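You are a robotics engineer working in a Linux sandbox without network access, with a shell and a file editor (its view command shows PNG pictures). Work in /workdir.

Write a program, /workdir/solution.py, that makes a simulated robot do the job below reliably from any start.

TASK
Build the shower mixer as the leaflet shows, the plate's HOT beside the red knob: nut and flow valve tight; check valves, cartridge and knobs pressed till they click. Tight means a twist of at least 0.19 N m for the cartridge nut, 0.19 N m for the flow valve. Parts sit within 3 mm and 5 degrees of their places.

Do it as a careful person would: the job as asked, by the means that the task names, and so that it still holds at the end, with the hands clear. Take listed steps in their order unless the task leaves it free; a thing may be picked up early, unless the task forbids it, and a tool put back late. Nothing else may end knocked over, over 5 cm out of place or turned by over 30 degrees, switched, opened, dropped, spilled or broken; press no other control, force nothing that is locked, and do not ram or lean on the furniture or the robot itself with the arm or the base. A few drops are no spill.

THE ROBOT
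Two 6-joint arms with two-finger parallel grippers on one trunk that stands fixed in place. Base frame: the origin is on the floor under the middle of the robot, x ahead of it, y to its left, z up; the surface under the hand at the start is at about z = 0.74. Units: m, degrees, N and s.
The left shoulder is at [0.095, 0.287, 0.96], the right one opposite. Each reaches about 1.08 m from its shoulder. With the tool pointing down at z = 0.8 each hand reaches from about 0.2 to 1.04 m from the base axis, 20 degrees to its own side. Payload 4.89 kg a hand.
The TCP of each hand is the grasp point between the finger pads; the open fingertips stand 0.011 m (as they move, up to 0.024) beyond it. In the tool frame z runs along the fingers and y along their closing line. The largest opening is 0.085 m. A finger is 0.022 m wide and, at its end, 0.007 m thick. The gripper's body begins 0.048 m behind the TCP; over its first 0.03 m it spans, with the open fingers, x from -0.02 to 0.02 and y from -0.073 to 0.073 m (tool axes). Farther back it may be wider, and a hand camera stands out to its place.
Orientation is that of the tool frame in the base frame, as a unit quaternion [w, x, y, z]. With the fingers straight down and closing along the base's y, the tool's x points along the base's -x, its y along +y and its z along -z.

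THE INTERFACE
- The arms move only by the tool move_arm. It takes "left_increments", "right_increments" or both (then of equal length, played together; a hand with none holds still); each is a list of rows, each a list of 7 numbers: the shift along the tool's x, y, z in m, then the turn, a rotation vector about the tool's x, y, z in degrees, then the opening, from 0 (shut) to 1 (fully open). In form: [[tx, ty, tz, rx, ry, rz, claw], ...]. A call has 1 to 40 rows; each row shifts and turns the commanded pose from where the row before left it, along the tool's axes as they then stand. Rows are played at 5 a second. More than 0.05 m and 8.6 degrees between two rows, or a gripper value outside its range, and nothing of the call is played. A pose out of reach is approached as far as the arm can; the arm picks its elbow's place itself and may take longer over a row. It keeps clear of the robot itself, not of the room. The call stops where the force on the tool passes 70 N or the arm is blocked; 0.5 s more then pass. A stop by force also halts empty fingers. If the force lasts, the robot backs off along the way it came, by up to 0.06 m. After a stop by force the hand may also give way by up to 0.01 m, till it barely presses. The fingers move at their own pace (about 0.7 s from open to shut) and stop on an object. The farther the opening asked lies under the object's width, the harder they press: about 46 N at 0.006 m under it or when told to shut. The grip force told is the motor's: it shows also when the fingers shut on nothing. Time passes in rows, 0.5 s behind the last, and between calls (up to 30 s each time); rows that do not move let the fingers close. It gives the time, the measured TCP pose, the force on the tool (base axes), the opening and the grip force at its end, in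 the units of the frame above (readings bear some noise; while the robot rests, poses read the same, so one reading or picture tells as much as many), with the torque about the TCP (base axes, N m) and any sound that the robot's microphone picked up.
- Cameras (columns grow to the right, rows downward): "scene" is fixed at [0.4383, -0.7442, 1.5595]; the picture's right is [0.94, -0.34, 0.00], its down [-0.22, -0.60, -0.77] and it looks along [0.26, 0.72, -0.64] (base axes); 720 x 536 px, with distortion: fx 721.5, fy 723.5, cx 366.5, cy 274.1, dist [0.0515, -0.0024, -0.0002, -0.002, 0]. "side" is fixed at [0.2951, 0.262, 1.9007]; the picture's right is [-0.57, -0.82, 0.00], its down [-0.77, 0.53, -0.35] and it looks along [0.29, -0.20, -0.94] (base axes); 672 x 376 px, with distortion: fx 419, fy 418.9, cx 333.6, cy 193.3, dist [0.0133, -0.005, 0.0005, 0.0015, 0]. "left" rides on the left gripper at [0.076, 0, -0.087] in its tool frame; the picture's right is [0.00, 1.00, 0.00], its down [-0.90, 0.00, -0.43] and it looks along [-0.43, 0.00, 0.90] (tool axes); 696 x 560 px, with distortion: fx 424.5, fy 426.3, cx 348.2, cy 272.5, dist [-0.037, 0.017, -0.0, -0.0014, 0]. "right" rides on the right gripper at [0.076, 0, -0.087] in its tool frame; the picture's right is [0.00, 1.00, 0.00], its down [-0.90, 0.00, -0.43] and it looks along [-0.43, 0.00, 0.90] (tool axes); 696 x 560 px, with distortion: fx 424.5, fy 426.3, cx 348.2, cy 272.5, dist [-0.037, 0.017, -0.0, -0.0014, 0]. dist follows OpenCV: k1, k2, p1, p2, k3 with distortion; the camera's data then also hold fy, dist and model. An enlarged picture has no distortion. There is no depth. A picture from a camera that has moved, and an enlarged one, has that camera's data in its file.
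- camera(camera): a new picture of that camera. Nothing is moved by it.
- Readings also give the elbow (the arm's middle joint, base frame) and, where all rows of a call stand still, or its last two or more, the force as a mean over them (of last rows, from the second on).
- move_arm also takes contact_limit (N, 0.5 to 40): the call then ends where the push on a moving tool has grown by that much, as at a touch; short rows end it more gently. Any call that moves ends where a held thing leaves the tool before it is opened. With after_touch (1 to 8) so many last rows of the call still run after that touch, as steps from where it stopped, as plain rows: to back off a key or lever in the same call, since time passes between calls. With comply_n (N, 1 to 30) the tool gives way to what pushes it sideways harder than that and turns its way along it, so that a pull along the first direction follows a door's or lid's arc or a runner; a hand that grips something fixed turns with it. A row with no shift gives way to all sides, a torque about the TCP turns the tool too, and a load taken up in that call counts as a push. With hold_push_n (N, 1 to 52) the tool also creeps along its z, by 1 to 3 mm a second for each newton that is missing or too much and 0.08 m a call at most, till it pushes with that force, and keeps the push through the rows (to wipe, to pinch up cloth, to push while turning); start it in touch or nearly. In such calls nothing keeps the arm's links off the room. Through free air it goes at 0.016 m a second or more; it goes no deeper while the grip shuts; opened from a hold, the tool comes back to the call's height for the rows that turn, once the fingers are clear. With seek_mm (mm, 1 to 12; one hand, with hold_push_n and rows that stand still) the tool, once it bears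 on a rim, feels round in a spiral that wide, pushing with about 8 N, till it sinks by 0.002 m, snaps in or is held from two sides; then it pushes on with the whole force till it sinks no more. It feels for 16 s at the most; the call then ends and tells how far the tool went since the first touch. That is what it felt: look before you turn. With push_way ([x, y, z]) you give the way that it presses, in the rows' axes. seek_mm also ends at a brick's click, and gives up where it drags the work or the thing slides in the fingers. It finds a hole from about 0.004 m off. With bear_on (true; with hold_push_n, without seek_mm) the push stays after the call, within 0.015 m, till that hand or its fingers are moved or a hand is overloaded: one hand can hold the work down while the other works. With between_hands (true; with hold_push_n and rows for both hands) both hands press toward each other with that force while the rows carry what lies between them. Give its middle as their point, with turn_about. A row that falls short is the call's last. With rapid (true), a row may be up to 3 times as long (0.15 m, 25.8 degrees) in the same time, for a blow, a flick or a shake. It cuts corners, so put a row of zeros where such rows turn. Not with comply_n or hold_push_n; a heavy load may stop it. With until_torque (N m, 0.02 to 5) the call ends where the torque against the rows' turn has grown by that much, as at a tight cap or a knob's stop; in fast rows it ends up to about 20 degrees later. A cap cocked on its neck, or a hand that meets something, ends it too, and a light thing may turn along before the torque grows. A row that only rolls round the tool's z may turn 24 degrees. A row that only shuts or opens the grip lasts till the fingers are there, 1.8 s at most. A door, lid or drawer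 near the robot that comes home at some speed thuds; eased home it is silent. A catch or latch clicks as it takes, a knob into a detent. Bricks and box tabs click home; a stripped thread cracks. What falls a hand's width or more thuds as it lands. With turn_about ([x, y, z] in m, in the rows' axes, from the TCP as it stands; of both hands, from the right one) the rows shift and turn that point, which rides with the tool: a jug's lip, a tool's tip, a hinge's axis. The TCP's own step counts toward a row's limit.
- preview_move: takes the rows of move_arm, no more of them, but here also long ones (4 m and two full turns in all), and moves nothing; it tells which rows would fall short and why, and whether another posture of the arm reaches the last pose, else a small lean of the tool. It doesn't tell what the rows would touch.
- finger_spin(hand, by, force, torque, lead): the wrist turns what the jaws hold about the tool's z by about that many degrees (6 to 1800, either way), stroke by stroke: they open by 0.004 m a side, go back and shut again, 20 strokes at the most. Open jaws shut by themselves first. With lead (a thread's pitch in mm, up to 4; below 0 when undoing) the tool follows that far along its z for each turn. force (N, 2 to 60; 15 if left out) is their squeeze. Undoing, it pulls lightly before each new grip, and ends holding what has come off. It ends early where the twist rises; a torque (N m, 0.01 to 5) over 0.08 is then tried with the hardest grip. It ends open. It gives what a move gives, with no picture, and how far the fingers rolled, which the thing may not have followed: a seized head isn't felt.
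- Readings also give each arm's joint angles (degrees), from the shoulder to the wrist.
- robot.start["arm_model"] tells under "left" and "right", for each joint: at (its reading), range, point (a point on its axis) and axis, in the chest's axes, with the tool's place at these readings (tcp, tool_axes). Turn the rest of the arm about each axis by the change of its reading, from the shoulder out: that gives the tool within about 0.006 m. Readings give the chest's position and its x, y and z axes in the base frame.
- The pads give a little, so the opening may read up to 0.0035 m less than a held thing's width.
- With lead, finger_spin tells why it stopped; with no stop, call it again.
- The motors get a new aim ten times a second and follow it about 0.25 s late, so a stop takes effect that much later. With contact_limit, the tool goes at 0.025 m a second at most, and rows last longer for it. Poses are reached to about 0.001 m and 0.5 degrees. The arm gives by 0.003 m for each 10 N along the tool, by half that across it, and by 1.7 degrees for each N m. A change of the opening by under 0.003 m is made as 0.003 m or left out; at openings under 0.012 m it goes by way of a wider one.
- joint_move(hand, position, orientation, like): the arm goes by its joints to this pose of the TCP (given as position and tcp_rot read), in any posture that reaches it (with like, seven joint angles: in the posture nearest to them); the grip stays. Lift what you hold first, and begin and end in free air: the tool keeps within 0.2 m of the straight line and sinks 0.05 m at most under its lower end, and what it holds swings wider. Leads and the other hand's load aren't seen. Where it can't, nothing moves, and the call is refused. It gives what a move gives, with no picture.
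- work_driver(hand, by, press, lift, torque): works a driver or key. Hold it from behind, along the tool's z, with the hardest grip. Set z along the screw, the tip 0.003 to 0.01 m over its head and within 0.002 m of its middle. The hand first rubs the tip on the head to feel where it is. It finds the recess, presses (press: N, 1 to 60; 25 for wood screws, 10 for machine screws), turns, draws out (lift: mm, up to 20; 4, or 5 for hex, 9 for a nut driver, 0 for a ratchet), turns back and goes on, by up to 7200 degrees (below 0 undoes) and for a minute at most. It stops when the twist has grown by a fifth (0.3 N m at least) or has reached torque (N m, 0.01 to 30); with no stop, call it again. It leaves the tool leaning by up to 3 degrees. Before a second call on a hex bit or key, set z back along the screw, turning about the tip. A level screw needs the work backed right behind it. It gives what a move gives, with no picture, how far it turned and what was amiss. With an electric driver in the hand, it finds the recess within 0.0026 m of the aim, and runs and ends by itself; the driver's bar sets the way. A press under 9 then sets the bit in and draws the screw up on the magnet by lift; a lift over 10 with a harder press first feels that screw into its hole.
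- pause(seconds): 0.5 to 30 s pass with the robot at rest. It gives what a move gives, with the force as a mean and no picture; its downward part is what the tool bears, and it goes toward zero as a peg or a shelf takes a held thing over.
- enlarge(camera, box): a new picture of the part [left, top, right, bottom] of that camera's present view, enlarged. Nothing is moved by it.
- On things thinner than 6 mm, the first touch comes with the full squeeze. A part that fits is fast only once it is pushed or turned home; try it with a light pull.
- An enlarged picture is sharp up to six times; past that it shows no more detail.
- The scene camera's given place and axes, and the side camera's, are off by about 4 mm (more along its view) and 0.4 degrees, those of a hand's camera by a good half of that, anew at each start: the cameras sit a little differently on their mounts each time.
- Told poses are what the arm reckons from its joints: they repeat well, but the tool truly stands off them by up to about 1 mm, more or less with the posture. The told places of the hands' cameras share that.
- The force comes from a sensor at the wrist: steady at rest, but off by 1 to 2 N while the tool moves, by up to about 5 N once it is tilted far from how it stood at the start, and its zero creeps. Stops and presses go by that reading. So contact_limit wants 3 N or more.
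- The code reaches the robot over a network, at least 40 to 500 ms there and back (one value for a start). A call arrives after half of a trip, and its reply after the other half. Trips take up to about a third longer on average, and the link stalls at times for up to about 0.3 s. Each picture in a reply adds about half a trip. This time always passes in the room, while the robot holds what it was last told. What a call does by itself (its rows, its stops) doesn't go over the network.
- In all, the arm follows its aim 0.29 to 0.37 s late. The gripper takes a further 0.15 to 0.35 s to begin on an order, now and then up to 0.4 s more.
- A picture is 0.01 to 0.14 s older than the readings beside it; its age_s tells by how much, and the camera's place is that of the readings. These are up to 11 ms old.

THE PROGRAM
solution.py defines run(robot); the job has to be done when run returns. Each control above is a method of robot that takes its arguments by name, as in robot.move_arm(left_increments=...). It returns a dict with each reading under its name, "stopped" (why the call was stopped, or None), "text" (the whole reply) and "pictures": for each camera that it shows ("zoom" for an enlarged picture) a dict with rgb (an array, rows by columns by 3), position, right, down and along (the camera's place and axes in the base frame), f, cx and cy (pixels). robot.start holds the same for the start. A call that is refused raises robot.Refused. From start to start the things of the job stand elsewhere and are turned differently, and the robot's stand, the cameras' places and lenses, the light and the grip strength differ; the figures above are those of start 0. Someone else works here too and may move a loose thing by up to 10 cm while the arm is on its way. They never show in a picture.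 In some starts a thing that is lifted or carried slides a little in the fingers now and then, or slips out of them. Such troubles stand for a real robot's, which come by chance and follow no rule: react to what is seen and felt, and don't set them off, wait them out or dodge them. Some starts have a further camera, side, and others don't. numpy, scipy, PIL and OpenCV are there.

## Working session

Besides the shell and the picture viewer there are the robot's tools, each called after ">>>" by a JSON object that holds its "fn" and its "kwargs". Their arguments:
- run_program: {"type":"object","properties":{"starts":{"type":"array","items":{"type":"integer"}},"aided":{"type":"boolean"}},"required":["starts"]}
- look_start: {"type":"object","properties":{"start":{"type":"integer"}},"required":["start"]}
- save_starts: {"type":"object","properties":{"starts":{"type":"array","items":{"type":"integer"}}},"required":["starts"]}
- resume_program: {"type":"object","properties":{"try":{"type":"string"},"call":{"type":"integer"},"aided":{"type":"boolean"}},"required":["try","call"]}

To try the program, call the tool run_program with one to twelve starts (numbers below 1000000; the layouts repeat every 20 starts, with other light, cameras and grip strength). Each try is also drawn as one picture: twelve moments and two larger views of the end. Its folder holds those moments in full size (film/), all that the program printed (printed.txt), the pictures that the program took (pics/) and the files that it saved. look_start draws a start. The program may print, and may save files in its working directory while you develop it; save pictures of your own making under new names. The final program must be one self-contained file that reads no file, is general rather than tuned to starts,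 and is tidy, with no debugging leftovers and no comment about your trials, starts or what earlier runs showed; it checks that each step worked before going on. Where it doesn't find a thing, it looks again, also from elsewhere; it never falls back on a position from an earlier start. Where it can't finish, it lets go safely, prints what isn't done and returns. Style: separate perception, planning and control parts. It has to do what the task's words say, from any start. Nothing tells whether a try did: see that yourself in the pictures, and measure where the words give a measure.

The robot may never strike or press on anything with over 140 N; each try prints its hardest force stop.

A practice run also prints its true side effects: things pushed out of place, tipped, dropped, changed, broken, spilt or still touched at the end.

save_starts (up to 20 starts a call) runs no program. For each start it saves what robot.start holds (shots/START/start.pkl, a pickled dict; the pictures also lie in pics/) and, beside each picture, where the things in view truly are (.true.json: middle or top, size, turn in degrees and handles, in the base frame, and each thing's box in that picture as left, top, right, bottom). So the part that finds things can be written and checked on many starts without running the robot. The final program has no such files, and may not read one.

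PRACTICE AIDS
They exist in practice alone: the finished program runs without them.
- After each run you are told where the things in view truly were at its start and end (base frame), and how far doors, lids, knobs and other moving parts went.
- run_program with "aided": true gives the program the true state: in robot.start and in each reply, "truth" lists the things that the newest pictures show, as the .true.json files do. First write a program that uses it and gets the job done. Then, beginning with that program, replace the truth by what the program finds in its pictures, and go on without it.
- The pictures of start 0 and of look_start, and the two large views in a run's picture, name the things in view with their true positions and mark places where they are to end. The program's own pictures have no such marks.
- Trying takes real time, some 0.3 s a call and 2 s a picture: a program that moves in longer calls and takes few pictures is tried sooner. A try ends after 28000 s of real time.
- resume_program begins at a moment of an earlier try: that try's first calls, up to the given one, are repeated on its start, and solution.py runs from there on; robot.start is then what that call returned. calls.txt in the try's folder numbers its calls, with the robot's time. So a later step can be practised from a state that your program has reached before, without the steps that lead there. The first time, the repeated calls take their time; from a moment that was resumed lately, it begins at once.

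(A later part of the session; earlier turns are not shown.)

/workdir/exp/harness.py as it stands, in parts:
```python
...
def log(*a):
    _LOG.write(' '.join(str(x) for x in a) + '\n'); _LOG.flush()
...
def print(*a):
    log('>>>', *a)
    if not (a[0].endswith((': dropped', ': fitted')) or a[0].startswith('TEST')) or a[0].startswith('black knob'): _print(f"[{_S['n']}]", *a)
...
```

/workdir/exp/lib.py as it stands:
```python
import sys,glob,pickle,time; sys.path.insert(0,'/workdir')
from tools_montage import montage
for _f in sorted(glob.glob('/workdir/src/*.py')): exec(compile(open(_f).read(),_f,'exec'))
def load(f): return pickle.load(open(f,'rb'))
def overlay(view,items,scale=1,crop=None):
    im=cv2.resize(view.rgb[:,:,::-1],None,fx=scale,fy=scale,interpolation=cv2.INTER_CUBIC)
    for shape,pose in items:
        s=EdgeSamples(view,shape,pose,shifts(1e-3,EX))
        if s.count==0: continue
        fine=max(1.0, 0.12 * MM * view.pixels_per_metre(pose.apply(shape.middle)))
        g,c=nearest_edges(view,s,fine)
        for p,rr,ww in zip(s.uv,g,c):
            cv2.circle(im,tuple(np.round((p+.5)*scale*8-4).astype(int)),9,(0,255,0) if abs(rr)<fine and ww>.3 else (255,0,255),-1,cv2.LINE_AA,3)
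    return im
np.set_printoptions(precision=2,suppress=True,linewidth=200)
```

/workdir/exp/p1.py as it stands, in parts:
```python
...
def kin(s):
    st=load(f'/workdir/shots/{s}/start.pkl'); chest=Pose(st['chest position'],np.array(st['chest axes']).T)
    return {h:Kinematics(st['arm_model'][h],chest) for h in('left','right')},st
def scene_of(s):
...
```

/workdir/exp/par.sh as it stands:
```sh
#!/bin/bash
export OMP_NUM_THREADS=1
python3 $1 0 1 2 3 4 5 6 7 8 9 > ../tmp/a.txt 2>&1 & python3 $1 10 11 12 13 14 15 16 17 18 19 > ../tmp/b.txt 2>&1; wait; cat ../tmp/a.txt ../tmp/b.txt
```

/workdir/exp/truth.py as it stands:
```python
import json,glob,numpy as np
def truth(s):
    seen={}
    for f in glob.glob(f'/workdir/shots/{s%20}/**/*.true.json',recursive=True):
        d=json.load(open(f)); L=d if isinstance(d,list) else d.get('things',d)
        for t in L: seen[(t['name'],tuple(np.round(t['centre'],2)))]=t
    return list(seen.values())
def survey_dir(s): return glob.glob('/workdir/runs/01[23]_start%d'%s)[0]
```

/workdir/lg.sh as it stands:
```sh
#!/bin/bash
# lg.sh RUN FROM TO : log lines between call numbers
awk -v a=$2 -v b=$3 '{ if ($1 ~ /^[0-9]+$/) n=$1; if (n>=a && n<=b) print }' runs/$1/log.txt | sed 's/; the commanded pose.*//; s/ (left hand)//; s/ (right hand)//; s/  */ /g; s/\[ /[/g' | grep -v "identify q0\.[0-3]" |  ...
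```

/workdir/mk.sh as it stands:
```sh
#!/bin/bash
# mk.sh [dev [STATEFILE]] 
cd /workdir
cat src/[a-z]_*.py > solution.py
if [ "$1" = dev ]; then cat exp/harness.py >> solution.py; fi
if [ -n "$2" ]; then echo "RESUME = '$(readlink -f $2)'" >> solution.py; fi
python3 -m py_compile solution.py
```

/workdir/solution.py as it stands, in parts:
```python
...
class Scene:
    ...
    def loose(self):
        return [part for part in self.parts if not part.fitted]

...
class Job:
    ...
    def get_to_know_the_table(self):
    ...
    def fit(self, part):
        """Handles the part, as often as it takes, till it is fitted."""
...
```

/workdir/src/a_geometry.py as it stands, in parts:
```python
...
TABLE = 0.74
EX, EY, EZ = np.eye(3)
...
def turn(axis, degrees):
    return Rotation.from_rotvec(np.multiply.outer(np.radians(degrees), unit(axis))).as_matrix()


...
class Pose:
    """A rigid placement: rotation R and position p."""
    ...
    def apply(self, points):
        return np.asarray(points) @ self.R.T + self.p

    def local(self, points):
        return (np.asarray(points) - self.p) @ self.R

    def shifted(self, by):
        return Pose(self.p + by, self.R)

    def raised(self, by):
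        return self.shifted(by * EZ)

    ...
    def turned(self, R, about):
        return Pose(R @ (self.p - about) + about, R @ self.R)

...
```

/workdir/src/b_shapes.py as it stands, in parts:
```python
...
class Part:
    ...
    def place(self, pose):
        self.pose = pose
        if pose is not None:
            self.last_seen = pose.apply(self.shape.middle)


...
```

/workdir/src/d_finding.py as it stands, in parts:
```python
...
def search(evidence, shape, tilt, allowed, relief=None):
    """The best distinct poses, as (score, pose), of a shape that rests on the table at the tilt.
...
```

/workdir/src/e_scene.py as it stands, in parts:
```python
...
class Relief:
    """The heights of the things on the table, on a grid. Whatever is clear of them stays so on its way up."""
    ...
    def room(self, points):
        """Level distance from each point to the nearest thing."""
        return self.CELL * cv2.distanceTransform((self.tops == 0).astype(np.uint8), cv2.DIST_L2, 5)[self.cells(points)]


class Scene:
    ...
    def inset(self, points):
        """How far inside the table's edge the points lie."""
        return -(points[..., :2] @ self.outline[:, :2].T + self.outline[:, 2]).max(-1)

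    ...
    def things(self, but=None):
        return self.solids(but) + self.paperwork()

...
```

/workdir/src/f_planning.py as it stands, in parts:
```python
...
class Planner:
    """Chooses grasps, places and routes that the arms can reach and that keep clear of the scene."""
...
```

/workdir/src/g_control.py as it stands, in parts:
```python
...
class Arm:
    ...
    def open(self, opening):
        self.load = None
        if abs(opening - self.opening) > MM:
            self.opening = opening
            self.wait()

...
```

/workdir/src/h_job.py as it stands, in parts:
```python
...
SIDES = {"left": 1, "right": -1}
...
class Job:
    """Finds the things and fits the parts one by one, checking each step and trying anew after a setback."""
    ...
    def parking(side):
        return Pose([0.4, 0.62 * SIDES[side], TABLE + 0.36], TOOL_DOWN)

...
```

```bash
cd /workdir && for r in runs/025_*; do echo -n "$(grep -c -E "heard.*(snap|click)" $r/log.txt)/$(grep -c 'twist at the wrist rose' $r/log.txt) "; done; echo; ./lg.sh 025_start58 190 204 230 | grep -v "wait<open"; echo ...; ./lg.sh 025_start58 240 312 210 | grep -v -E "wait<open|tour"; echo; ./lg.sh 025_start51 292 308 190| grep -v -E "wait<open|tour"
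```

```text
5/2 5/2 5/2 5/2 5/2 5/2 5/2 5/2 5/2 5/2 
190 522s r travel<approach<handle incr=2 p[483.1 -59.4 835.4] y40 t46 F[0.2 -1.2 -1.9] w40.5 
191 526s r travel<approach<handle incr=12 p[469.3 -70.5 875.5] y10 t0 F[-0.2 -0.2 0. ] w85.3 
 fit f0193_027_identify q0.84 [472.3 -67.8 740. ] y-140 t0.0 moved[2.6 2.4 0. ] 0.0deg 84 84 83 84
 plan cartridge at [472.3 -67.8 740. ] y-140 t0.0: right cost0.3 fits=True grip18 grasp [472.3 -67.8 800.4] y10 t0 goal [652.2 3.4 780. ] y-137 t0.0 cpu2.1
195 534s r take<handle<fit incr=2 p[472.2 -67.5 875.7] y10 t0 F[-0.9 0.1 -0.2] w32.1 
196 539s r feel<take<handle incr=20 limi=4.0 p[472.3 -67.9 799.3] y10 t0 F[-0.3 -0.8 -0.5] w32.1 
198 542s r wait<grasp<take incr=2 p[472.3 -67.9 799.4] y10 t0 F[-0.5 -0.3 0.1] w18.1 
199 548s r travel<insert<handle incr=21 p[652.9 3.6 878.9] y13 t0 F[-0.7 -0.4 -0.2] w18.1 
200 549s r feel<insert<handle incr=2 limi=4.0 p[652.6 3.5 878. ] y12 t0 F[-0.8 -0.3 -0.2] w18.1 
 fit f0201_028_fit_in_hand q0.21 [648. 3.4 816.9] y-138 t1.4 moved[-3.9 0.3 -1.8] 1.5deg 
 fit f0201_029_fit_in_hand q0.39 [632.3 -5.1 820.1] y37 t14.6 moved[-13.1 -3.2 0.2] 14.7deg 
>>> cartridge: it will not go in as it is held
202 552s r wait<back_off<fit incr=4 p[652.5 3.5 878. ] y12 t0 F[-1. -0.2 -0.4] w18.1 
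203 558s r travel<set_aside<back_off incr=25 p[470.5 -68.8 850.3] y12 t0 F[-0.3 -0.1 -0.1] w17.5 
204 561s r feel<set_aside<back_off incr=29 limi=4.0 p[470.6 -69.3 809.9] y12 t0 F[0. 0.3 0. ] w17.5 @ 13: touch
...
240 654s r travel<approach<handle incr=18 p[508. 191.6 845. ] y34 t0 F[-0.4 -0.6 0.4] w84.8 
 fit f0242_034_identify q0.70 [510.1 193.6 740. ] y154 t0.0 moved[0.9 1.2 0. ] 0.0deg 70 20 70 20 14 13 13 10 13 15 16 70
 plan cartridge nut at [510.1 193.6 740. ] y154 t0.0: right cost0.1 fits=True grip45 grasp [510.1 193.6 765.9] y34 t0 goal [652.2 3.4 796. ] y-152 t0.0 cpu1.1
244 662s r take<handle<fit incr=2 p[509.3 193.6 844.8] y33 t0 F[-0.1 -0.6 0.1] w59.7 
245 668s r feel<take<handle incr=21 limi=4.0 p[509.4 193.8 764.9] y33 t0 F[-0.9 -0.5 0. ] w59.7 
247 672s r wait<grasp<take incr=2 p[509.3 193.8 765. ] y33 t0 F[-1.3 -1. 0.4] w44.3 
248 678s r travel<insert<handle incr=29 p[648. 5.5 894.6] y88 t1 F[-12.9 5.7 15. ] w44.3 
>>> cartridge nut: the hand met something
249 680s r wait<back_off<fit incr=4 p[648.8 5.4 894.8] y88 t1 F[-11.1 5.4 14.7] w44.3 
250 687s r travel<set_aside<back_off incr=26 p[473.1 -72. 807.2] y88 t0 F[-0.8 -0.9 -0.8] w44.3 
251 688s r travel<set_aside<back_off incr=2 p[470. -71.2 817.2] y88 t1 F[-0.6 -0.4 -1. ] w44.3 
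252 691s r feel<set_aside<back_off incr=21 limi=4.0 p[470.5 -70.9 784.8] y88 t1 F[-0.4 0. 0.5] w44.3 @ 11: touch
253 693s r feel<set_aside<back_off incr=13 limi=4.0 p[470.3 -71. 784.8] y88 t1 F[-0.3 0.1 0.5] w44.3 @ 2: touch
255 696s r rise<back_off<fit incr=5 p[469.1 -71.7 844.4] y88 t1 F[-0.8 -0.5 0.2] w54.8 
 fit f0264_035_identify q0.57 [465.9 -103.9 762. ] y-19 t180.0 moved[0.2 0.1 0. ] 0.0deg 57 28 28 57 16 13
 EXAMINE 255 cartridge nut near [470.3 -71. 784.9] -> [465.9 -103.9 762. ] y-19 t180.0 table=True cpu8
 plan cartridge nut at [465.9 -103.9 762. ] y-19 t180.0: right cost10.9 fits=False grip45 grasp [470.7 -99.7 766.9] y41 t40 goal [461.6 -77.1 762.5] y40 t90.0 cpu1.2
265 730s r travel<approach<handle incr=9 p[470.4 -100.1 846. ] y41 t40 F[-0.2 -1.2 0. ] w85.3 
 fit f0267_036_identify q0.58 [466. -103.9 762. ] y-19 t180.0 moved[0.1 -0. 0. ] 0.0deg 58 27 27 58 58 27
 plan cartridge nut at [466. -103.9 762. ] y-19 t180.0: right cost10.9 fits=False grip45 grasp [470.8 -99.7 766.9] y41 t40 goal [461.6 -77.1 762.5] y40 t90.0 cpu1.2
269 737s r take<handle<fit incr=2 p[470.4 -100.2 846. ] y41 t40 F[-0.4 -1.6 -0.2] w59.1 
270 743s r feel<take<handle incr=21 limi=4.0 p[471.7 -98.9 766.9] y42 t40 F[0.7 -1.2 -0.4] w59.1 
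272 746s r wait<grasp<take incr=2 p[471.9 -98.8 767. ] y42 t40 F[0.2 -1.2 2.7] w44.0 
273 752s r travel<put_down<handle incr=21 p[458.7 -80.3 783.2] y40 t50 F[0.1 -0.2 -1.3] w44.0 
274 753s r feel<put_down<handle incr=2 limi=4.0 p[459. -80.4 782. ] y39 t50 F[0.6 0.3 -1.3] w44.0 
 fit f0275_037_fit_in_hand q0.60 [463.1 -77.3 774.7] y40 t89.3 moved[0.1 0.2 0.3] 1.0deg 
276 756s r feel<put_down<handle incr=3 limi=4.0 p[457.7 -79.8 778. ] y39 t49 F[0.6 0.1 -1.5] w44.0 
277 758s r feel<put_down<handle incr=9 limi=4.0 p[458.2 -79.7 769.3] y39 t49 F[0.3 0.1 -0.1] w44.0 @ 8: touch
278 759s r feel<put_down<handle incr=4 limi=4.0 p[458. -79.7 769.4] y39 t49 F[1.5 0.4 0.6] w44.0 @ 3: touch
280 763s r rise<put_down<handle incr=3 p[457.7 -79.9 799.3] y39 t49 F[0.7 -0.4 -1.3] w59.7 
 plan cartridge nut at [462.1 -76.7 762.5] y40 t90.0: right cost6.9 fits=False grip45 grasp [482.5 -59.6 768.8] y40 t50 goal [470. -70. 740.] y100 t0.0 cpu0.9
281 765s r travel<approach<handle incr=3 p[457.7 -79.8 843.1] y39 t49 F[0.9 0.4 -0.3] w59.7 
282 771s r travel<approach<handle incr=22 p[482.2 -59.6 843.4] y40 t50 F[-0.4 -1.8 -0.6] w85.3 
 fit f0284_038_identify q0.70 [460.3 -75.2 762.5] y39 t90.0 moved[-1.7 1.4 0. ] 0.5deg 70 30 69 29 29 69 12 12 14 13
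 plan cartridge nut at [460.3 -75.2 762.5] y39 t90.0: right cost6.9 fits=False grip45 grasp [480.8 -58.3 768.8] y39 t50 goal [470. -70. 740.] y100 t0.0 cpu0.9
286 779s r take<handle<fit incr=2 p[480.9 -58.5 843.5] y40 t50 F[0.8 -2.1 -0.7] w59.1 
287 784s r feel<take<handle incr=20 limi=4.0 p[481.1 -58.4 769.3] y39 t50 F[-0.1 -1.1 -0.3] w59.1 
289 788s r wait<grasp<take incr=2 p[481.2 -58.4 769.4] y39 t50 F[-0.2 -1.1 0.1] w44.8 
290 793s r travel<put_down<handle incr=21 p[464.9 -74.4 781.5] y40 t40 F[0.4 0.5 -0.9] w44.8 
291 794s r feel<put_down<handle incr=2 limi=4.0 p[465. -74.2 778.9] y40 t40 F[0.5 -0.1 -0.6] w44.8 
 fit f0292_039_fit_in_hand q0.69 [470.1 -69.9 752.6] y100 t0.3 moved[-0.1 -0.1 0.4] 0.2deg 
293 797s r feel<put_down<handle incr=3 limi=4.0 p[464.8 -74.5 774.2] y40 t40 F[0. -0.1 -0.9] w44.8 
294 799s r feel<put_down<handle incr=8 limi=4.0 p[464.7 -75. 766.2] y40 t40 F[0. 0.5 0.1] w44.8 @ 7: touch
295 801s r feel<put_down<handle incr=4 limi=4.0 p[464.6 -75. 766.1] y40 t41 F[0.4 0.1 0.2] w44.8 @ 3: touch
297 804s r rise<put_down<handle incr=3 p[464.7 -74.6 796. ] y40 t40 F[0.4 -0.3 -0.8] w58.9 
 plan cartridge nut at [469.8 -70.4 740. ] y100 t0.0: right cost0.1 fits=True grip45 grasp [469.8 -70.4 765.9] y10 t0 goal [652.2 3.4 796. ] y178 t0.0 cpu1.1
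298 806s r travel<approach<handle incr=2 p[464.4 -74.1 835.8] y40 t40 F[0.4 -0.1 -0.4] w58.9 
299 810s r travel<approach<handle incr=10 p[469.6 -70.3 841.3] y10 t0 F[-1.1 -0.5 0. ] w84.8 
 fit f0301_040_identify q0.66 [469.9 -70. 740. ] y-100 t0.0 moved[0.2 0.3 0. ] 0.0deg 66 20 66 20 13 11 9 14 14 10 20 66
 plan cartridge nut at [469.9 -70. 740. ] y-100 t0.0: right cost0.1 fits=True grip45 grasp [469.9 -70. 765.9] y5 t0 goal [652.2 3.4 796. ] y-17 t0.0 cpu1.2
303 819s r take<handle<fit incr=2 p[469.1 -69.7 841.2] y5 t0 F[-1.7 0.4 0.3] w58.9 
304 824s r feel<take<handle incr=20 limi=4.0 p[470. -69.4 765.7] y4 t1 F[-0.7 -0.4 0.8] w58.9 
306 828s r wait<grasp<take incr=2 p[470.1 -69.4 765.8] y4 t1 F[-0.7 0. 0.5] w44.8 
307 831s r travel<insert<handle incr=23 p[541.2 5.7 803.6] y43 t1 F[-0.5 -0.6 0.5] w18.4 @ 11: the held thing left the tool
>>> cartridge nut: it slid in the fingers
308 833s r wait<back_off<fit incr=4 p[541.3 5.8 803.6] y43 t1 F[-0.7 -0.7 0.8] w0.0 
309 835s r rise<back_off<fit incr=5 p[541.2 5.8 863.2] y43 t1 F[-0.6 -0.5 0.2] w0.0 

294 990s r take<handle<fit incr=2 p[824.9 -370.2 847.8] y-29 t0 F[-0.8 0.4 -0.4] w72.8 
295 995s r feel<take<handle incr=22 limi=4.0 p[824.7 -370.1 768.6] y-29 t0 F[-0.6 0. 0.5] w72.8 @ 22: touch
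296 997s r feel<take<handle incr=3 limi=4.0 p[824.8 -370. 768.5] y-29 t0 F[0.1 0.1 -0.1] w72.8 @ 3: touch
>>> cover plate: the fingers met something on their way down
297 999s r rise<back_off<fit incr=5 p[825.2 -369.5 828.3] y-29 t0 F[0.1 0.4 -0.3] w72.8 
 plan cover plate at [823.4 -320.9 740. ] y-179 t0.0: right cost1.2 fits=True grip58.8 grasp [822.3 -272.9 762.8] y-29 t0 goal [675.6 36.2 814. ] y-1 t0.0 cpu0.4
298 1000s r travel<approach<handle incr=2 p[825.2 -369.7 831. ] y-29 t0 F[0.4 0.4 -1.4] w72.8 
299 1004s r travel<approach<handle incr=9 p[822.6 -273.7 838. ] y-29 t0 F[-0.3 0.2 -0.7] w84.9 
 fit f0301_049_identify q0.79 [871.3 -405.2 740. ] y179 t0.0 moved[-1.1 0.3 0. ] 2.0deg 10 9 79 68
 plan cover plate at [871.3 -405.2 740. ] y179 t0.0: right cost1.1 fits=True grip58.8 grasp [870.4 -453.2 762.8] y-31 t0 goal [675.6 36.2 814. ] y-1 t0.0 cpu0.9
302 1011s r travel<approach<handle incr=15 p[870.7 -454.4 838.2] y-31 t0 F[0.1 1.1 -0.5] w84.9 
 fit f0304_050_identify q0.81 [872.6 -404.8 740. ] y179 t0.0 moved[1.3 0.4 0. ] 0.0deg 81 69 81 69
 plan cover plate at [872.6 -404.8 740. ] y179 t0.0: right cost1.1 fits=True grip58.8 grasp [871.6 -452.8 762.8] y-31 t0 goal [675.6 36.2 814. ] y-1 t0.0 cpu0.9
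306 1018s r take<handle<fit incr=2 p[871.7 -453.8 837.9] y-31 t0 F[0. 1.1 -0.2] w72.8 
307 1023s r feel<take<handle incr=20 limi=4.0 p[871.9 -454.1 763.9] y-31 t0 F[-0.3 0.8 -0.6] w72.8 
```

```bash
cd /workdir && python3 - <<'E'
import re,glob,numpy as np
n=0
for f in sorted(glob.glob('runs/02[2-5]_*/log.txt')+glob.glob('runs/01[56]_*/log.txt')):
    part=''
    for l in open(f):
        if l.startswith('==='): part=l[4:].split(' call')[0]
        m=re.search(r'fit (f\d+)_\d+_fit_in_hand q([\d.]+).*moved\[(.*?)\] ([\d.]+)deg',l)
        if m:
            n+=1; v=np.array(m[3].split(),float)
            if np.linalg.norm(v)>2.5 or float(m[4])>5: print(f[5:16],part,m[1],m[2],v,m[4])
print(n)
E
python3 - <<'E'
import cv2,glob,numpy as np
fs=sorted(glob.glob('/workdir/runs/025_start58/f0201*'))
cv2.imwrite('/workdir/tmp/x.png',np.hstack([cv2.resize(cv2.imread(f),(560,450)) for f in fs]))
E
ls runs/025_start58/film
```

```text
015_start10 cover plate f0333 0.28 [ 0.2 -5.7 -1. ] 7.2
015_start10 cover plate f0333 0.27 [-0.2 -1.3 -6. ] 13.7
015_start3/ cartridge f0168 0.57 [ 0.4  0.8 -0.8] 6.7
015_start5/ cover plate f0363 0.27 [-0.1 -3.4 -4.5] 7.8
015_start5/ cover plate f0363 0.30 [  0.6 -12.6  -2.3] 9.5
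015_start9/ cartridge f0195 0.54 [-0.8 -2.  -1.3] 3.4
016_start10 flow valve f0244 0.71 [-0.4 -0.3 -3.6] 0.4
016_start10 cover plate f0320 0.52 [11.4 -7.5 -8. ] 24.2
016_start10 cover plate f0324 0.24 [-1.5 -5.  -1.4] 3.4
016_start10 cover plate f0324 0.52 [ -6.2 -14.8  -4.4] 15.7
016_start15 cartridge's sleeve f0285 0.75 [-0.4  0.9 -4.6] 0.3
016_start15 cover plate f0343 0.74 [ 0.3  0.1 -0. ] 11.7
016_start15 cover plate f0355 0.72 [ 1.2  0.6 -2.3] 8.9
022_start26 red knob f0522 0.95 [2.4 2.1 0. ] 0.1
023_start31 cartridge nut f0386 0.73 [ 0.   0.1 -4.6] 1.9
023_start33 cartridge f0139 0.56 [ 0.8  0.  -0.3] 6.8
024_start45 cartridge's sleeve f0281 0.71 [-0.4  0.6 -4.7] 0.5
024_start47 cover plate f0310 0.82 [ 1.5 -0.2 -3. ] 3.4
025_start53 cartridge f0137 0.58 [0.2 0.8 0.3] 6.1
025_start56 cartridge f0168 0.52 [-0.5 -1.7 -1.8] 3.3
025_start58 cartridge f0201 0.21 [-3.9  0.3 -1.8] 1.5
025_start58 cartridge f0201 0.39 [-13.1  -3.2   0.2] 14.7
025_start58 flow valve f0356 0.71 [ 0.7 -1.1 -0.2] 5.4
783
00_0s.png
01_40s.png
02_116s.png
03_184s.png
04_269s.png
05_375s.png
06_470s.png
07_661s.png
08_911s.png
09_1146s.png
10_1343s.png
11_1509s.png
```

View /workdir/tmp/x.png

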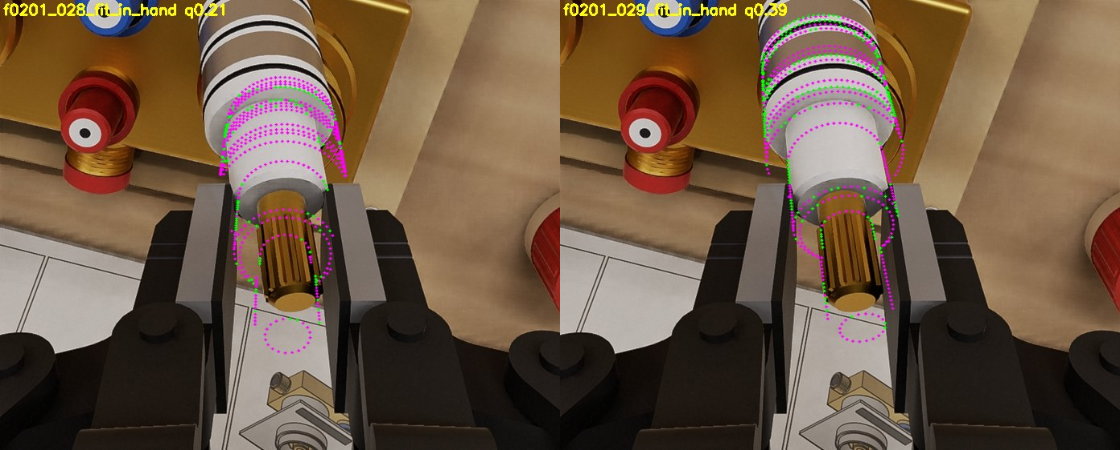

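```bash
cd /workdir/exp && cat p2.py; cat > p11.py <<'E'
from p1 import *
from scipy.spatial import cKDTree
S=[scene_of(s) for s in range(20)]
def layout(seed):
    rng=np.random.default_rng(seed); a=rng.integers(20); sc=scene_of(a)
    b,c,d=(S[k] for k in rng.integers(20,size=3))
    sc.body=Pose([b.body.p[0]+rng.normal(0,.01),sc.body.p[1],TABLE],turn(EZ,rng.uniform(-13,13)))
    sc.leaflet=Pose(sc.body.p+c.leaflet.p-c.body.p,d.leaflet.R)
    for q in sc.parts: q.pose=None
    for k,q in sorted(enumerate(sc.parts),key=lambda e:-e[1].shape.radius):
        rel=Relief(sc.things())
        for _ in range(300):
            o=S[rng.integers(20)]; p=o.parts[k]
            if p.pose is None: continue
            pose=p.pose.turned(turn(EZ,rng.uniform(0,360)),p.last_seen).shifted((sc.body.p-o.body.p+rng.normal(0,.012,3))*[1,1,0])
            m=pose.apply(q.shape.middle)
            if rel.room(pose.apply(q.shape.surface)).min()>0.018 and sc.inset(m)>0.05 and np.hypot(m[0]-.095,abs(m[1])-.287)<0.94 and pose.tilt<100: q.place(pose); break
    return sc,a
def show(sc,q,pl):
    L=Pose(sc.leaflet.p,turn(EZ,sc.leaflet.yaw)); m=q.last_seen
    return f"{q.name} at {(m[:2]*1e3).round()} t{q.pose.tilt:.0f} y{q.pose.yaw:.0f} sh{np.hypot(m[0]-.095,abs(m[1])-.287):.3f} leaf{(L.local(m)[:2]*1e3).round()} body{(sc.body.local(m)[:2]*1e3).round()} bodyat{(sc.body.p[:2]*1e3).round()} gap{-L.local(sc.body.p)[0]*1e3:.0f}"
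if __name__=='__main__':
  for s in map(int,sys.argv[1:]):
    for seed in range(int(os.environ.get('S0',0))+s*4,int(os.environ.get('S0',0))+s*4+4):
        sc,a=layout(seed); K,st=kin(a); pl=Planner(sc,K); hands={side:Job.parking(side) for side in SIDES}
        for q in sc.parts:
            if q.pose is None: q.fitted=True; continue
            d=show(sc,q,pl); seq=''
            for n in range(6):
                plan=pl.plan(q,hands,lambda p:0)
                if plan is None: print(seed,'NOPLAN',n,d,seq,flush=True); break
                seq+=f" {plan.side[0]}{'F' if plan.fits else 'T' if plan.grip in q.grips else 'P'}{plan.cost:.0f}"
                if plan.fits:
                    if 'P' in seq or n>2 or plan.cost>5: print(seed,'odd',d,seq,flush=True)
                    break
                q.place(plan.goal)
            else: print(seed,'LOOP',d,seq,flush=True)
            q.fitted=True
  print('done')
E
cd .. && ./mk.sh && cd exp && timeout 570 ./par.sh p11.py | cut -c1-200; cat ../tmp/a.txt ../tmp/b.txt | wc -l
```

```text
from p1 import *
for s in map(int,sys.argv[1:]):
    t=time.time(); sc=scene_of(s); K,st=kin(s); pl=Planner(sc,K); out=f'{s}'
    for q in sc.parts:
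        out+=' | '+q.name.split()[-1][:4]
        if q.pose is None: out+=' MISSING'; continue
        if q.pose.tilt>170: q.place(Pose([*q.last_seen[:2],.74]))
        for k in range(4):
            plan=pl.plan(q,{h:Job.parking(h) for h in SIDES},lambda p:0)
            if plan is None: out+=' NOPLAN'; break
            r1=pl.route(plan.side,Job.parking(plan.side),plan.grasp.raised(LOOK_HEIGHT))
            out+=f" {plan.side[0]}{'F' if plan.fits else 'U' if plan.goal.tilt<5 else 'L' if plan.grip in q.grips else 'E'}{plan.cost:.1f}"+('' if r1 else '!r1')
            if plan.fits: break
            q.place(plan.goal)
        q.fitted=True
    print(out,'t=%.0f'%(time.time()-t),flush=True)
4
```

```bash
cd /workdir/exp; cat ../tmp/a.txt ../tmp/b.txt; pgrep -f p11.py
```

```text
2 odd red check valve at [497. 263.] t90 y-4 sh0.403 leaf[-283.  -49.] body[-138.   40.] bodyat[625. 198.] gap158  lP13 lT9 lF2
3 odd blue check valve at [679. 215.] t90 y-24 sh0.588 leaf[-307.  -24.] body[-133.   22.] bodyat[812. 198.] gap173  lP13 lT8 lF2
12 odd red check valve at [531. 162.] t90 y-150 sh0.454 leaf[-259.  -21.] body[-117.   68.] bodyat[637.  77.] gap145  lP13 lT9 rF2
16 odd red check valve at [585.  76.] t90 y-203 sh0.533 leaf[-234. -105.] body[-105.   31.] bodyat[688.  38.] gap131  rP14 lT8 rF2
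```

```bash
cd /workdir/exp && cat > p12.py <<'E'
from p1 import *
sc=scene_of(16); K,st=kin(16); pl=Planner(sc,K); hands={side:Job.parking(side) for side in SIDES}
print(sc.outline.round(2)[:1], sc.body.p, sc.leaflet.p)
k=int(sys.argv[1]); q=sc.parts[k]
for p in sc.parts: p.pose=None
for p in sc.parts[:k]: p.fitted=True
for y,by in ((-0.03,0.2),(-0.2,0.05),(-0.5,-0.15)):
    d=by-sc.body.p[1]; sc.body=sc.body.shifted(d*EY); sc.leaflet=sc.leaflet.shifted(d*EY)
    for x in (0.95,0.98,1.01,1.04):
        r=''
        for yaw in (0,60,120,270):
            pose=Pose([x,y,TABLE],turn(EZ,yaw)@turn(EY,q.rests[0]))@Pose(-q.shape.middle); q.place(pose.raised(TABLE-pose.apply(q.shape.hull)[:,2].min()))
            plan=pl.plan(q,hands,lambda p:0); r+=' --' if plan is None else f" {'F' if plan.fits else 'T' if plan.grip in q.grips else 'P'}{plan.cost:.0f}"
        print(q.name,x,y,'room %.0f'%(1e3*Relief(sc.things(but=q)).room(q.last_seen)),r,flush=True)
E
export OMP_NUM_THREADS=1; python3 p12.py 7 > ../tmp/a.txt & python3 p12.py 2 > ../tmp/b.txt; wait; cat ../tmp/a.txt ../tmp/b.txt
```

```text
[[-0.13  0.99 -0.74]] [0.8  0.2  0.74] [0.93 0.34 0.74]
cover plate 0.95 -0.03 room 157  T9 T9 T9 T9
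cover plate 0.98 -0.03 room 164  T9 T9 T9 T9
cover plate 1.01 -0.03 room 169  T9 T9 T10 T9
cover plate 1.04 -0.03 room 174  T10 T10 -- T10
cover plate 0.95 -0.2 room 173  F2 F2 F2 F1
cover plate 0.98 -0.2 room 184  T8 T8 F3 F2
cover plate 1.01 -0.2 room 189  T9 T9 T9 T9
cover plate 1.04 -0.2 room 194  T9 T9 T9 T9
cover plate 0.95 -0.5 room 269  F1 F1 F1 F1
cover plate 0.98 -0.5 room 275  T8 F1 F2 F1
cover plate 1.01 -0.5 room 289  T9 F2 T8 F1
cover plate 1.04 -0.5 room 294  T9 T9 T9 T9
[[-0.13  0.99 -0.74]] [0.8  0.2  0.74] [0.93 0.34 0.74]
cartridge 0.95 -0.03 room 157  T11 T11 T8 T9
cartridge 0.98 -0.03 room 164  P15 P15 T9 P15
cartridge 1.01 -0.03 room 169  P15 P16 T10 P15
cartridge 1.04 -0.03 room 174  -- -- -- --
cartridge 0.95 -0.2 room 173  T11 T11 T8 T8
cartridge 0.98 -0.2 room 184  T11 T11 T9 P14
cartridge 1.01 -0.2 room 189  T11 T12 P14 P14
cartridge 1.04 -0.2 room 194  T12 P16 P15 P15
cartridge 0.95 -0.5 room 269  T10 T11 T7 T11
cartridge 0.98 -0.5 room 275  T11 T11 T8 P14
cartridge 1.01 -0.5 room 289  T11 P14 T8 P14
cartridge 1.04 -0.5 room 294  T11 P15 T9 P14
```

```bash
cd /workdir && for r in runs/02[45]_*; do echo -n "${r#runs/0??_start}: "; grep "spin<" $r/log.txt | grep -o "rolled: [-0-9]*" | cut -d' ' -f2 | tr '\n' ' '; echo -n " | "; done; echo; python3 - <<'E'
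import re,glob,numpy as np
# largest forces outside the deliberate pushes
for f in sorted(glob.glob('/workdir/runs/02[45]_*/log.txt')):
    for l in open(f):
        m=re.search(r'F\[(.*?)\]',l)
        if m and l[0].isdigit() and 'push' not in l:
            F=np.array(m[1].split(),float)
            if np.linalg.norm(F)>11: print(f[-16:-8],' '.join(l.split()[:6]),F)
E
```

```text
40: 720 345 720 353  | 41: 720 311 720 350  | 42: 720 348 720 349  | 43: 720 351 720 342  | 44: 720 337 720 341  | 45: 720 337 720 351  | 46: 720 341 720 340  | 47: 720 341 720 344  | 48: 720 336 720 341  | 49: 720 338 720 350  | 50: 720 341 720 341  | 51: 720 342 720 341  | 52: 720 353 720 341  | 53: 720 352 720 341  | 54: 720 330 720 344  | 55: 720 353 720 352  | 56: 720 348 720 341  | 57: 720 313 720 350  | 58: 720 341 720 341  | 59: 720 329 720 353  | 
_start58 248 678s r travel<insert<handle incr=29 p[648. [-12.9   5.7  15. ]
_start58 249 680s r wait<back_off<fit incr=4 p[648.8 [-11.1   5.4  14.7]
```

```bash
cd /workdir && ./mk.sh dev runs/023_start32/exam0094.pkl && cat >> solution.py <<'E'
def _b(self):
    self.get_to_know_the_table(); self.fit(self.scene.loose()[0])
Job.build = _b
E
```

```text
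(no output)
```

>>> {"fn": "resume_program", "kwargs": {"try": "023_start32", "call": 94}}

```text
start 32: the program ran to its end; ended at 542 s after 103 calls; force stops 0; side effects: none; picture: runs/026_start32/film.png
truly, at the start (base frame, m): trim sleeve middle [0.669, 0.081, 0.769], turned -128.0 degrees; trim sleeve middle [0.693, 0.182, 0.769], turned 2.0 degrees; cover plate middle [0.866, -0.235, 0.747], turned -111.0 degrees; red check valve middle [0.556, 0.22, 0.747], turned -117.0 degrees; blue check valve middle [0.594, -0.079, 0.747], turned 83.0 degrees; thermostat cartridge middle [0.576, 0.083, 0.753], turned 174.0 degrees; cartridge nut middle [0.784, 0.33, 0.751], turned -81.0 degrees; flow valve middle [0.798, -0.069, 0.759], turned -23.0 degrees; temperature knob middle [0.895, 0.239, 0.757], turned -165.0 degrees; flow knob middle [0.719, -0.17, 0.757], turned -84.0 degrees
truly, at the end (base frame, m): trim sleeve middle [0.669, 0.081, 0.769], turned -128.0 degrees; trim sleeve middle [0.693, 0.182, 0.769], turned 2.0 degrees; cover plate middle [0.866, -0.235, 0.747], turned -111.0 degrees; red check valve middle [0.556, 0.22, 0.747], turned -117.0 degrees; blue check valve middle [0.793, 0.082, 0.792], turned 168.0 degrees; thermostat cartridge middle [0.576, 0.083, 0.753], turned 174.0 degrees; cartridge nut middle [0.784, 0.33, 0.751], turned -81.0 degrees; flow valve middle [0.798, -0.069, 0.759], turned -23.0 degrees; temperature knob middle [0.895, 0.239, 0.757], turned -165.0 degrees; flow knob middle [0.719, -0.17, 0.757], turned -84.0 degrees
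[111] blue check valve: the fingers closed to 0 mm instead of 23 mm
[129] blue check valve: the fingers closed to 0 mm instead of 23 mm
```

```bash
cd /workdir && ./mk.sh dev runs/023_start31/exam0341.pkl && cat >> solution.py <<'E'
def _b(self):
    self.get_to_know_the_table(); self.fit(self.scene.loose()[0])
Job.build = _b
E
```

```text
(no output)
```

>>> {"fn": "resume_program", "kwargs": {"try": "023_start31", "call": 341}}

```text
start 31: the program ran to its end; ended at 1044 s after 37 calls; force stops 0; side effects: none; picture: runs/027_start31/film.png
truly, at the start (base frame, m): trim sleeve middle [0.718, 0.251, 0.769], turned 41.0 degrees; trim sleeve middle [0.655, 0.395, 0.769], turned 20.0 degrees; cover plate middle [0.824, -0.321, 0.747], turned 92.0 degrees; red check valve middle [0.513, 0.033, 0.747], turned 8.0 degrees; blue check valve middle [0.711, -0.229, 0.747], turned 83.0 degrees; thermostat cartridge middle [0.593, 0.098, 0.753], turned -58.0 degrees; cartridge nut middle [0.574, 0.333, 0.751], turned -169.0 degrees; flow valve middle [0.628, -0.093, 0.759], turned 65.0 degrees; temperature knob middle [0.783, 0.158, 0.757], turned -78.0 degrees; flow knob middle [0.67, -0.31, 0.757], turned 4.0 degrees
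truly, at the end (base frame, m): trim sleeve middle [0.718, 0.251, 0.769], turned 41.0 degrees; trim sleeve middle [0.655, 0.395, 0.769], turned 20.0 degrees; cover plate middle [0.824, -0.321, 0.747], turned 92.0 degrees; red check valve middle [0.693, 0.036, 0.792], turned 101.0 degrees; blue check valve middle [0.659, 0.036, 0.792], turned 91.0 degrees; thermostat cartridge middle [0.677, 0.084, 0.816], turned -5.0 degrees; cartridge nut middle [0.677, 0.084, 0.807], turned 141.0 degrees; flow valve middle [0.628, -0.093, 0.759], turned 65.0 degrees; temperature knob middle [0.783, 0.158, 0.757], turned -78.0 degrees; flow knob middle [0.67, -0.31, 0.757], turned 4.0 degrees
```

```bash
cd /workdir && ./lg.sh 026_start32 100 160 200 | grep -E "plan|EXAM|feel<take|grasp<take|>>>"; ./lg.sh 027_start31 355 380 170 | grep -v wait
```

```text
 EXAMINE 94 blue check valve near [789.5 81.1 899.5] -> [788.5 101.2 787.3] y-10 t90.1 table=False cpu8
 plan blue check valve at [788.5 101.2 787.3] y-10 t90.1: left cost17.9 fits=False grip23.0 grasp [799.5 97.2 815.3] y-100 t0 goal [579.2 -73.9 746.7] y20 t90.0 cpu0.7
 plan blue check valve at [789.1 100.9 787.3] y-10 t90.3: left cost17.9 fits=False grip23.0 grasp [800. 96.9 815.4] y-100 t0 goal [579.2 -73.9 746.7] y20 t90.0 cpu0.6
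109 343s l feel<take<handle incr=20 limi=4.0 p[799.8 96.5 815.6] y-100 t0 F[-0.3 -0.9 -0.1] w36.8 
111 346s l wait<grasp<take incr=2 p[799.7 96.7 816.9] y-100 t0 F[-0.8 -0.3 3.1] w0.0 
>>> blue check valve: the fingers closed to 0 mm instead of 23 mm
 EXAMINE 112 blue check valve near [799.7 96.7 817.5] -> [783.8 102.8 787.3] y-10 t90.1 table=False cpu7
 plan blue check valve at [783.8 102.8 787.3] y-10 t90.1: left cost17.9 fits=False grip23.0 grasp [794.8 98.8 815.4] y80 t0 goal [588. -58.7 746.7] y-80 t90.0 cpu0.6
 plan blue check valve at [783.8 102.4 787.4] y-10 t89.8: left cost17.9 fits=False grip23.0 grasp [795.5 102.3 815.5] y80 t0 goal [588. -58.7 746.7] y-80 t90.0 cpu0.6
127 389s l feel<take<handle incr=20 limi=4.0 p[795.8 102.7 814.8] y80 t0 F[-0.6 -0.5 -0.6] w36.8 
129 392s l wait<grasp<take incr=2 p[795.6 102.5 816.8] y80 t0 F[-2.2 0.1 4.9] w0.0 
>>> blue check valve: the fingers closed to 0 mm instead of 23 mm
 EXAMINE 130 blue check valve near [795.6 102.5 817.4] -> [777.2 103.9 787.2] y-11 t90.2 table=False cpu8
 plan blue check valve at [777.2 103.9 787.2] y-11 t90.2: left cost17.9 fits=False grip23.0 grasp [788.1 99.8 815.2] y-101 t0 goal [579.2 -73.9 746.7] y20 t90.0 cpu0.7
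 plan blue check valve at [777.8 103.7 787.4] y-11 t90.2: left cost17.2 fits=False grip23.0 grasp [789.3 102.5 812.8] y-101 t0 goal [579.2 -73.9 746.7] y20 t90.0 cpu0.6
145 436s l feel<take<handle incr=21 limi=4.0 p[789.8 102.9 811.9] y-101 t0 F[-0.2 -0.1 -0.6] w37.2 
147 439s l wait<grasp<take incr=2 p[789.8 102.9 811.9] y-101 t0 F[-0.3 -0.5 -0.4] w22.7 
 plan blue check valve at [578.4 -73.6 746.7] y20 t90.0: left cost8.7 fits=False grip13.4 grasp [604.8 -64. 765.2] y20 t50 goal [590. -70. 740.] y138 t0.0 cpu0.8
 plan blue check valve at [578.8 -73.7 746.7] y20 t90.0: left cost8.7 fits=False grip13.4 grasp [605.2 -63.9 765.2] y20 t50 goal [590. -70. 740.] y138 t0.0 cpu0.8
355 899s l take<handle<fit incr=2 p[677.1 84.5 905.1] y-59 t1 F[-0.1 0.2 1. ] w59.2 
356 904s l feel<take<handle incr=21 limi=4.0 p[676.8 85.4 827.2] y-59 t1 F[0. 0.1 1.3] w59.2 
359 909s l feel<handle<fit incr=6 limi=4.0 p[676.3 85. 827.6] y-59 t1 F[0. -0.3 1.1] w44.5 @ 3: touch
360 911s l feel<handle<fit incr=5 limi=4.0 p[676.3 85.3 835.1] y-59 t1 F[-0.4 -0.4 -0.4] w44.5 
361 913s l travel<insert<handle incr=5 p[676.9 84.4 880.9] y-61 t0 F[-0.2 0.3 -0.6] w44.5 
362 915s l feel<insert<handle incr=3 limi=4.0 p[676.6 85.5 887. ] y-61 t0 F[-0.3 -0.6 -0.5] w44.5 
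 fit f0363_003_fit_in_hand q0.72 [676.7 84.9 860.7] y59 t0.1 moved[-0.3 0.2 -0.2] 0.2deg 
 fit f0364_004_body_shift q0.54 [675.8 36.4 740. ] y-1 t0.0 moved[-0. 0.3 0. ] 0.0deg 
365 918s l feel<insert<handle incr=3 limi=4.0 p[676.7 84.5 881.8] y-61 t0 F[0.2 -0.2 0.1] w44.5 
366 924s l feel<engage<insert incr=33 limi=4.0 p[676.5 85.2 827.5] y-61 t0 F[-0.2 0.1 1.7] w44.5 @ 31: touch
367 926s l feel<engage<insert incr=6 limi=4.0 p[676.5 85.2 827.5] y-61 t0 F[-0.2 -0.1 2. ] w44.5 @ 3: touch
371 932s l feel<fasten<handle incr=2 limi=4.0 p[676.5 85.1 827.3] y-61 t0 F[-0.1 -0.2 1.1] w57.6 
372 988s l spin<fasten<handle by=720 forc=20 torq=0.3 lead=1.6 p[676.9 84.3 825.1] y-61 t1 F[-0.2 -0.2 0.7] w66.4 ['fingers rolled: 720.0']
373 1029s l spin<fasten<handle by=720 forc=20 torq=0.3 lead=1.6 p[676.5 84.6 824.8] y-4 t0 F[0. 0. 0.8] w66.4 the twist at the wrist rose to the torque asked for ['finger
374 1031s l rise<fasten<handle incr=6 p[676.5 84.7 900.5] y-4 t0 F[-0.1 0. 0.7] w66.4 
 fit f0376_005_body_shift q0.83 [676. 36.5 740.2] y-1 t0.0 moved[0.2 0.4 0.2] 0.0deg 
 fit f0376_006_seated q0.68 [676.6 84.4 796.4] y-1 t0.7 moved[-0.1 -0. 0.2] 0.7deg 
377 1042s l travel<park<run incr=40 p[418.3 580.2 1088.6] y-0 t0 F[0.4 -0.6 1. ] w85.1 
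378 1044s l travel<park<run incr=4 p[400.3 620.5 1099.9] y-0 t0 F[-0.1 -0.7 1. ] w85.1 
end real 1149 cpu 19
```

```bash
cd /workdir && cp -r src old/src_020 && ./mk.sh dev && echo "DROPS = 7" >> solution.py
```

```text
(no output)
```

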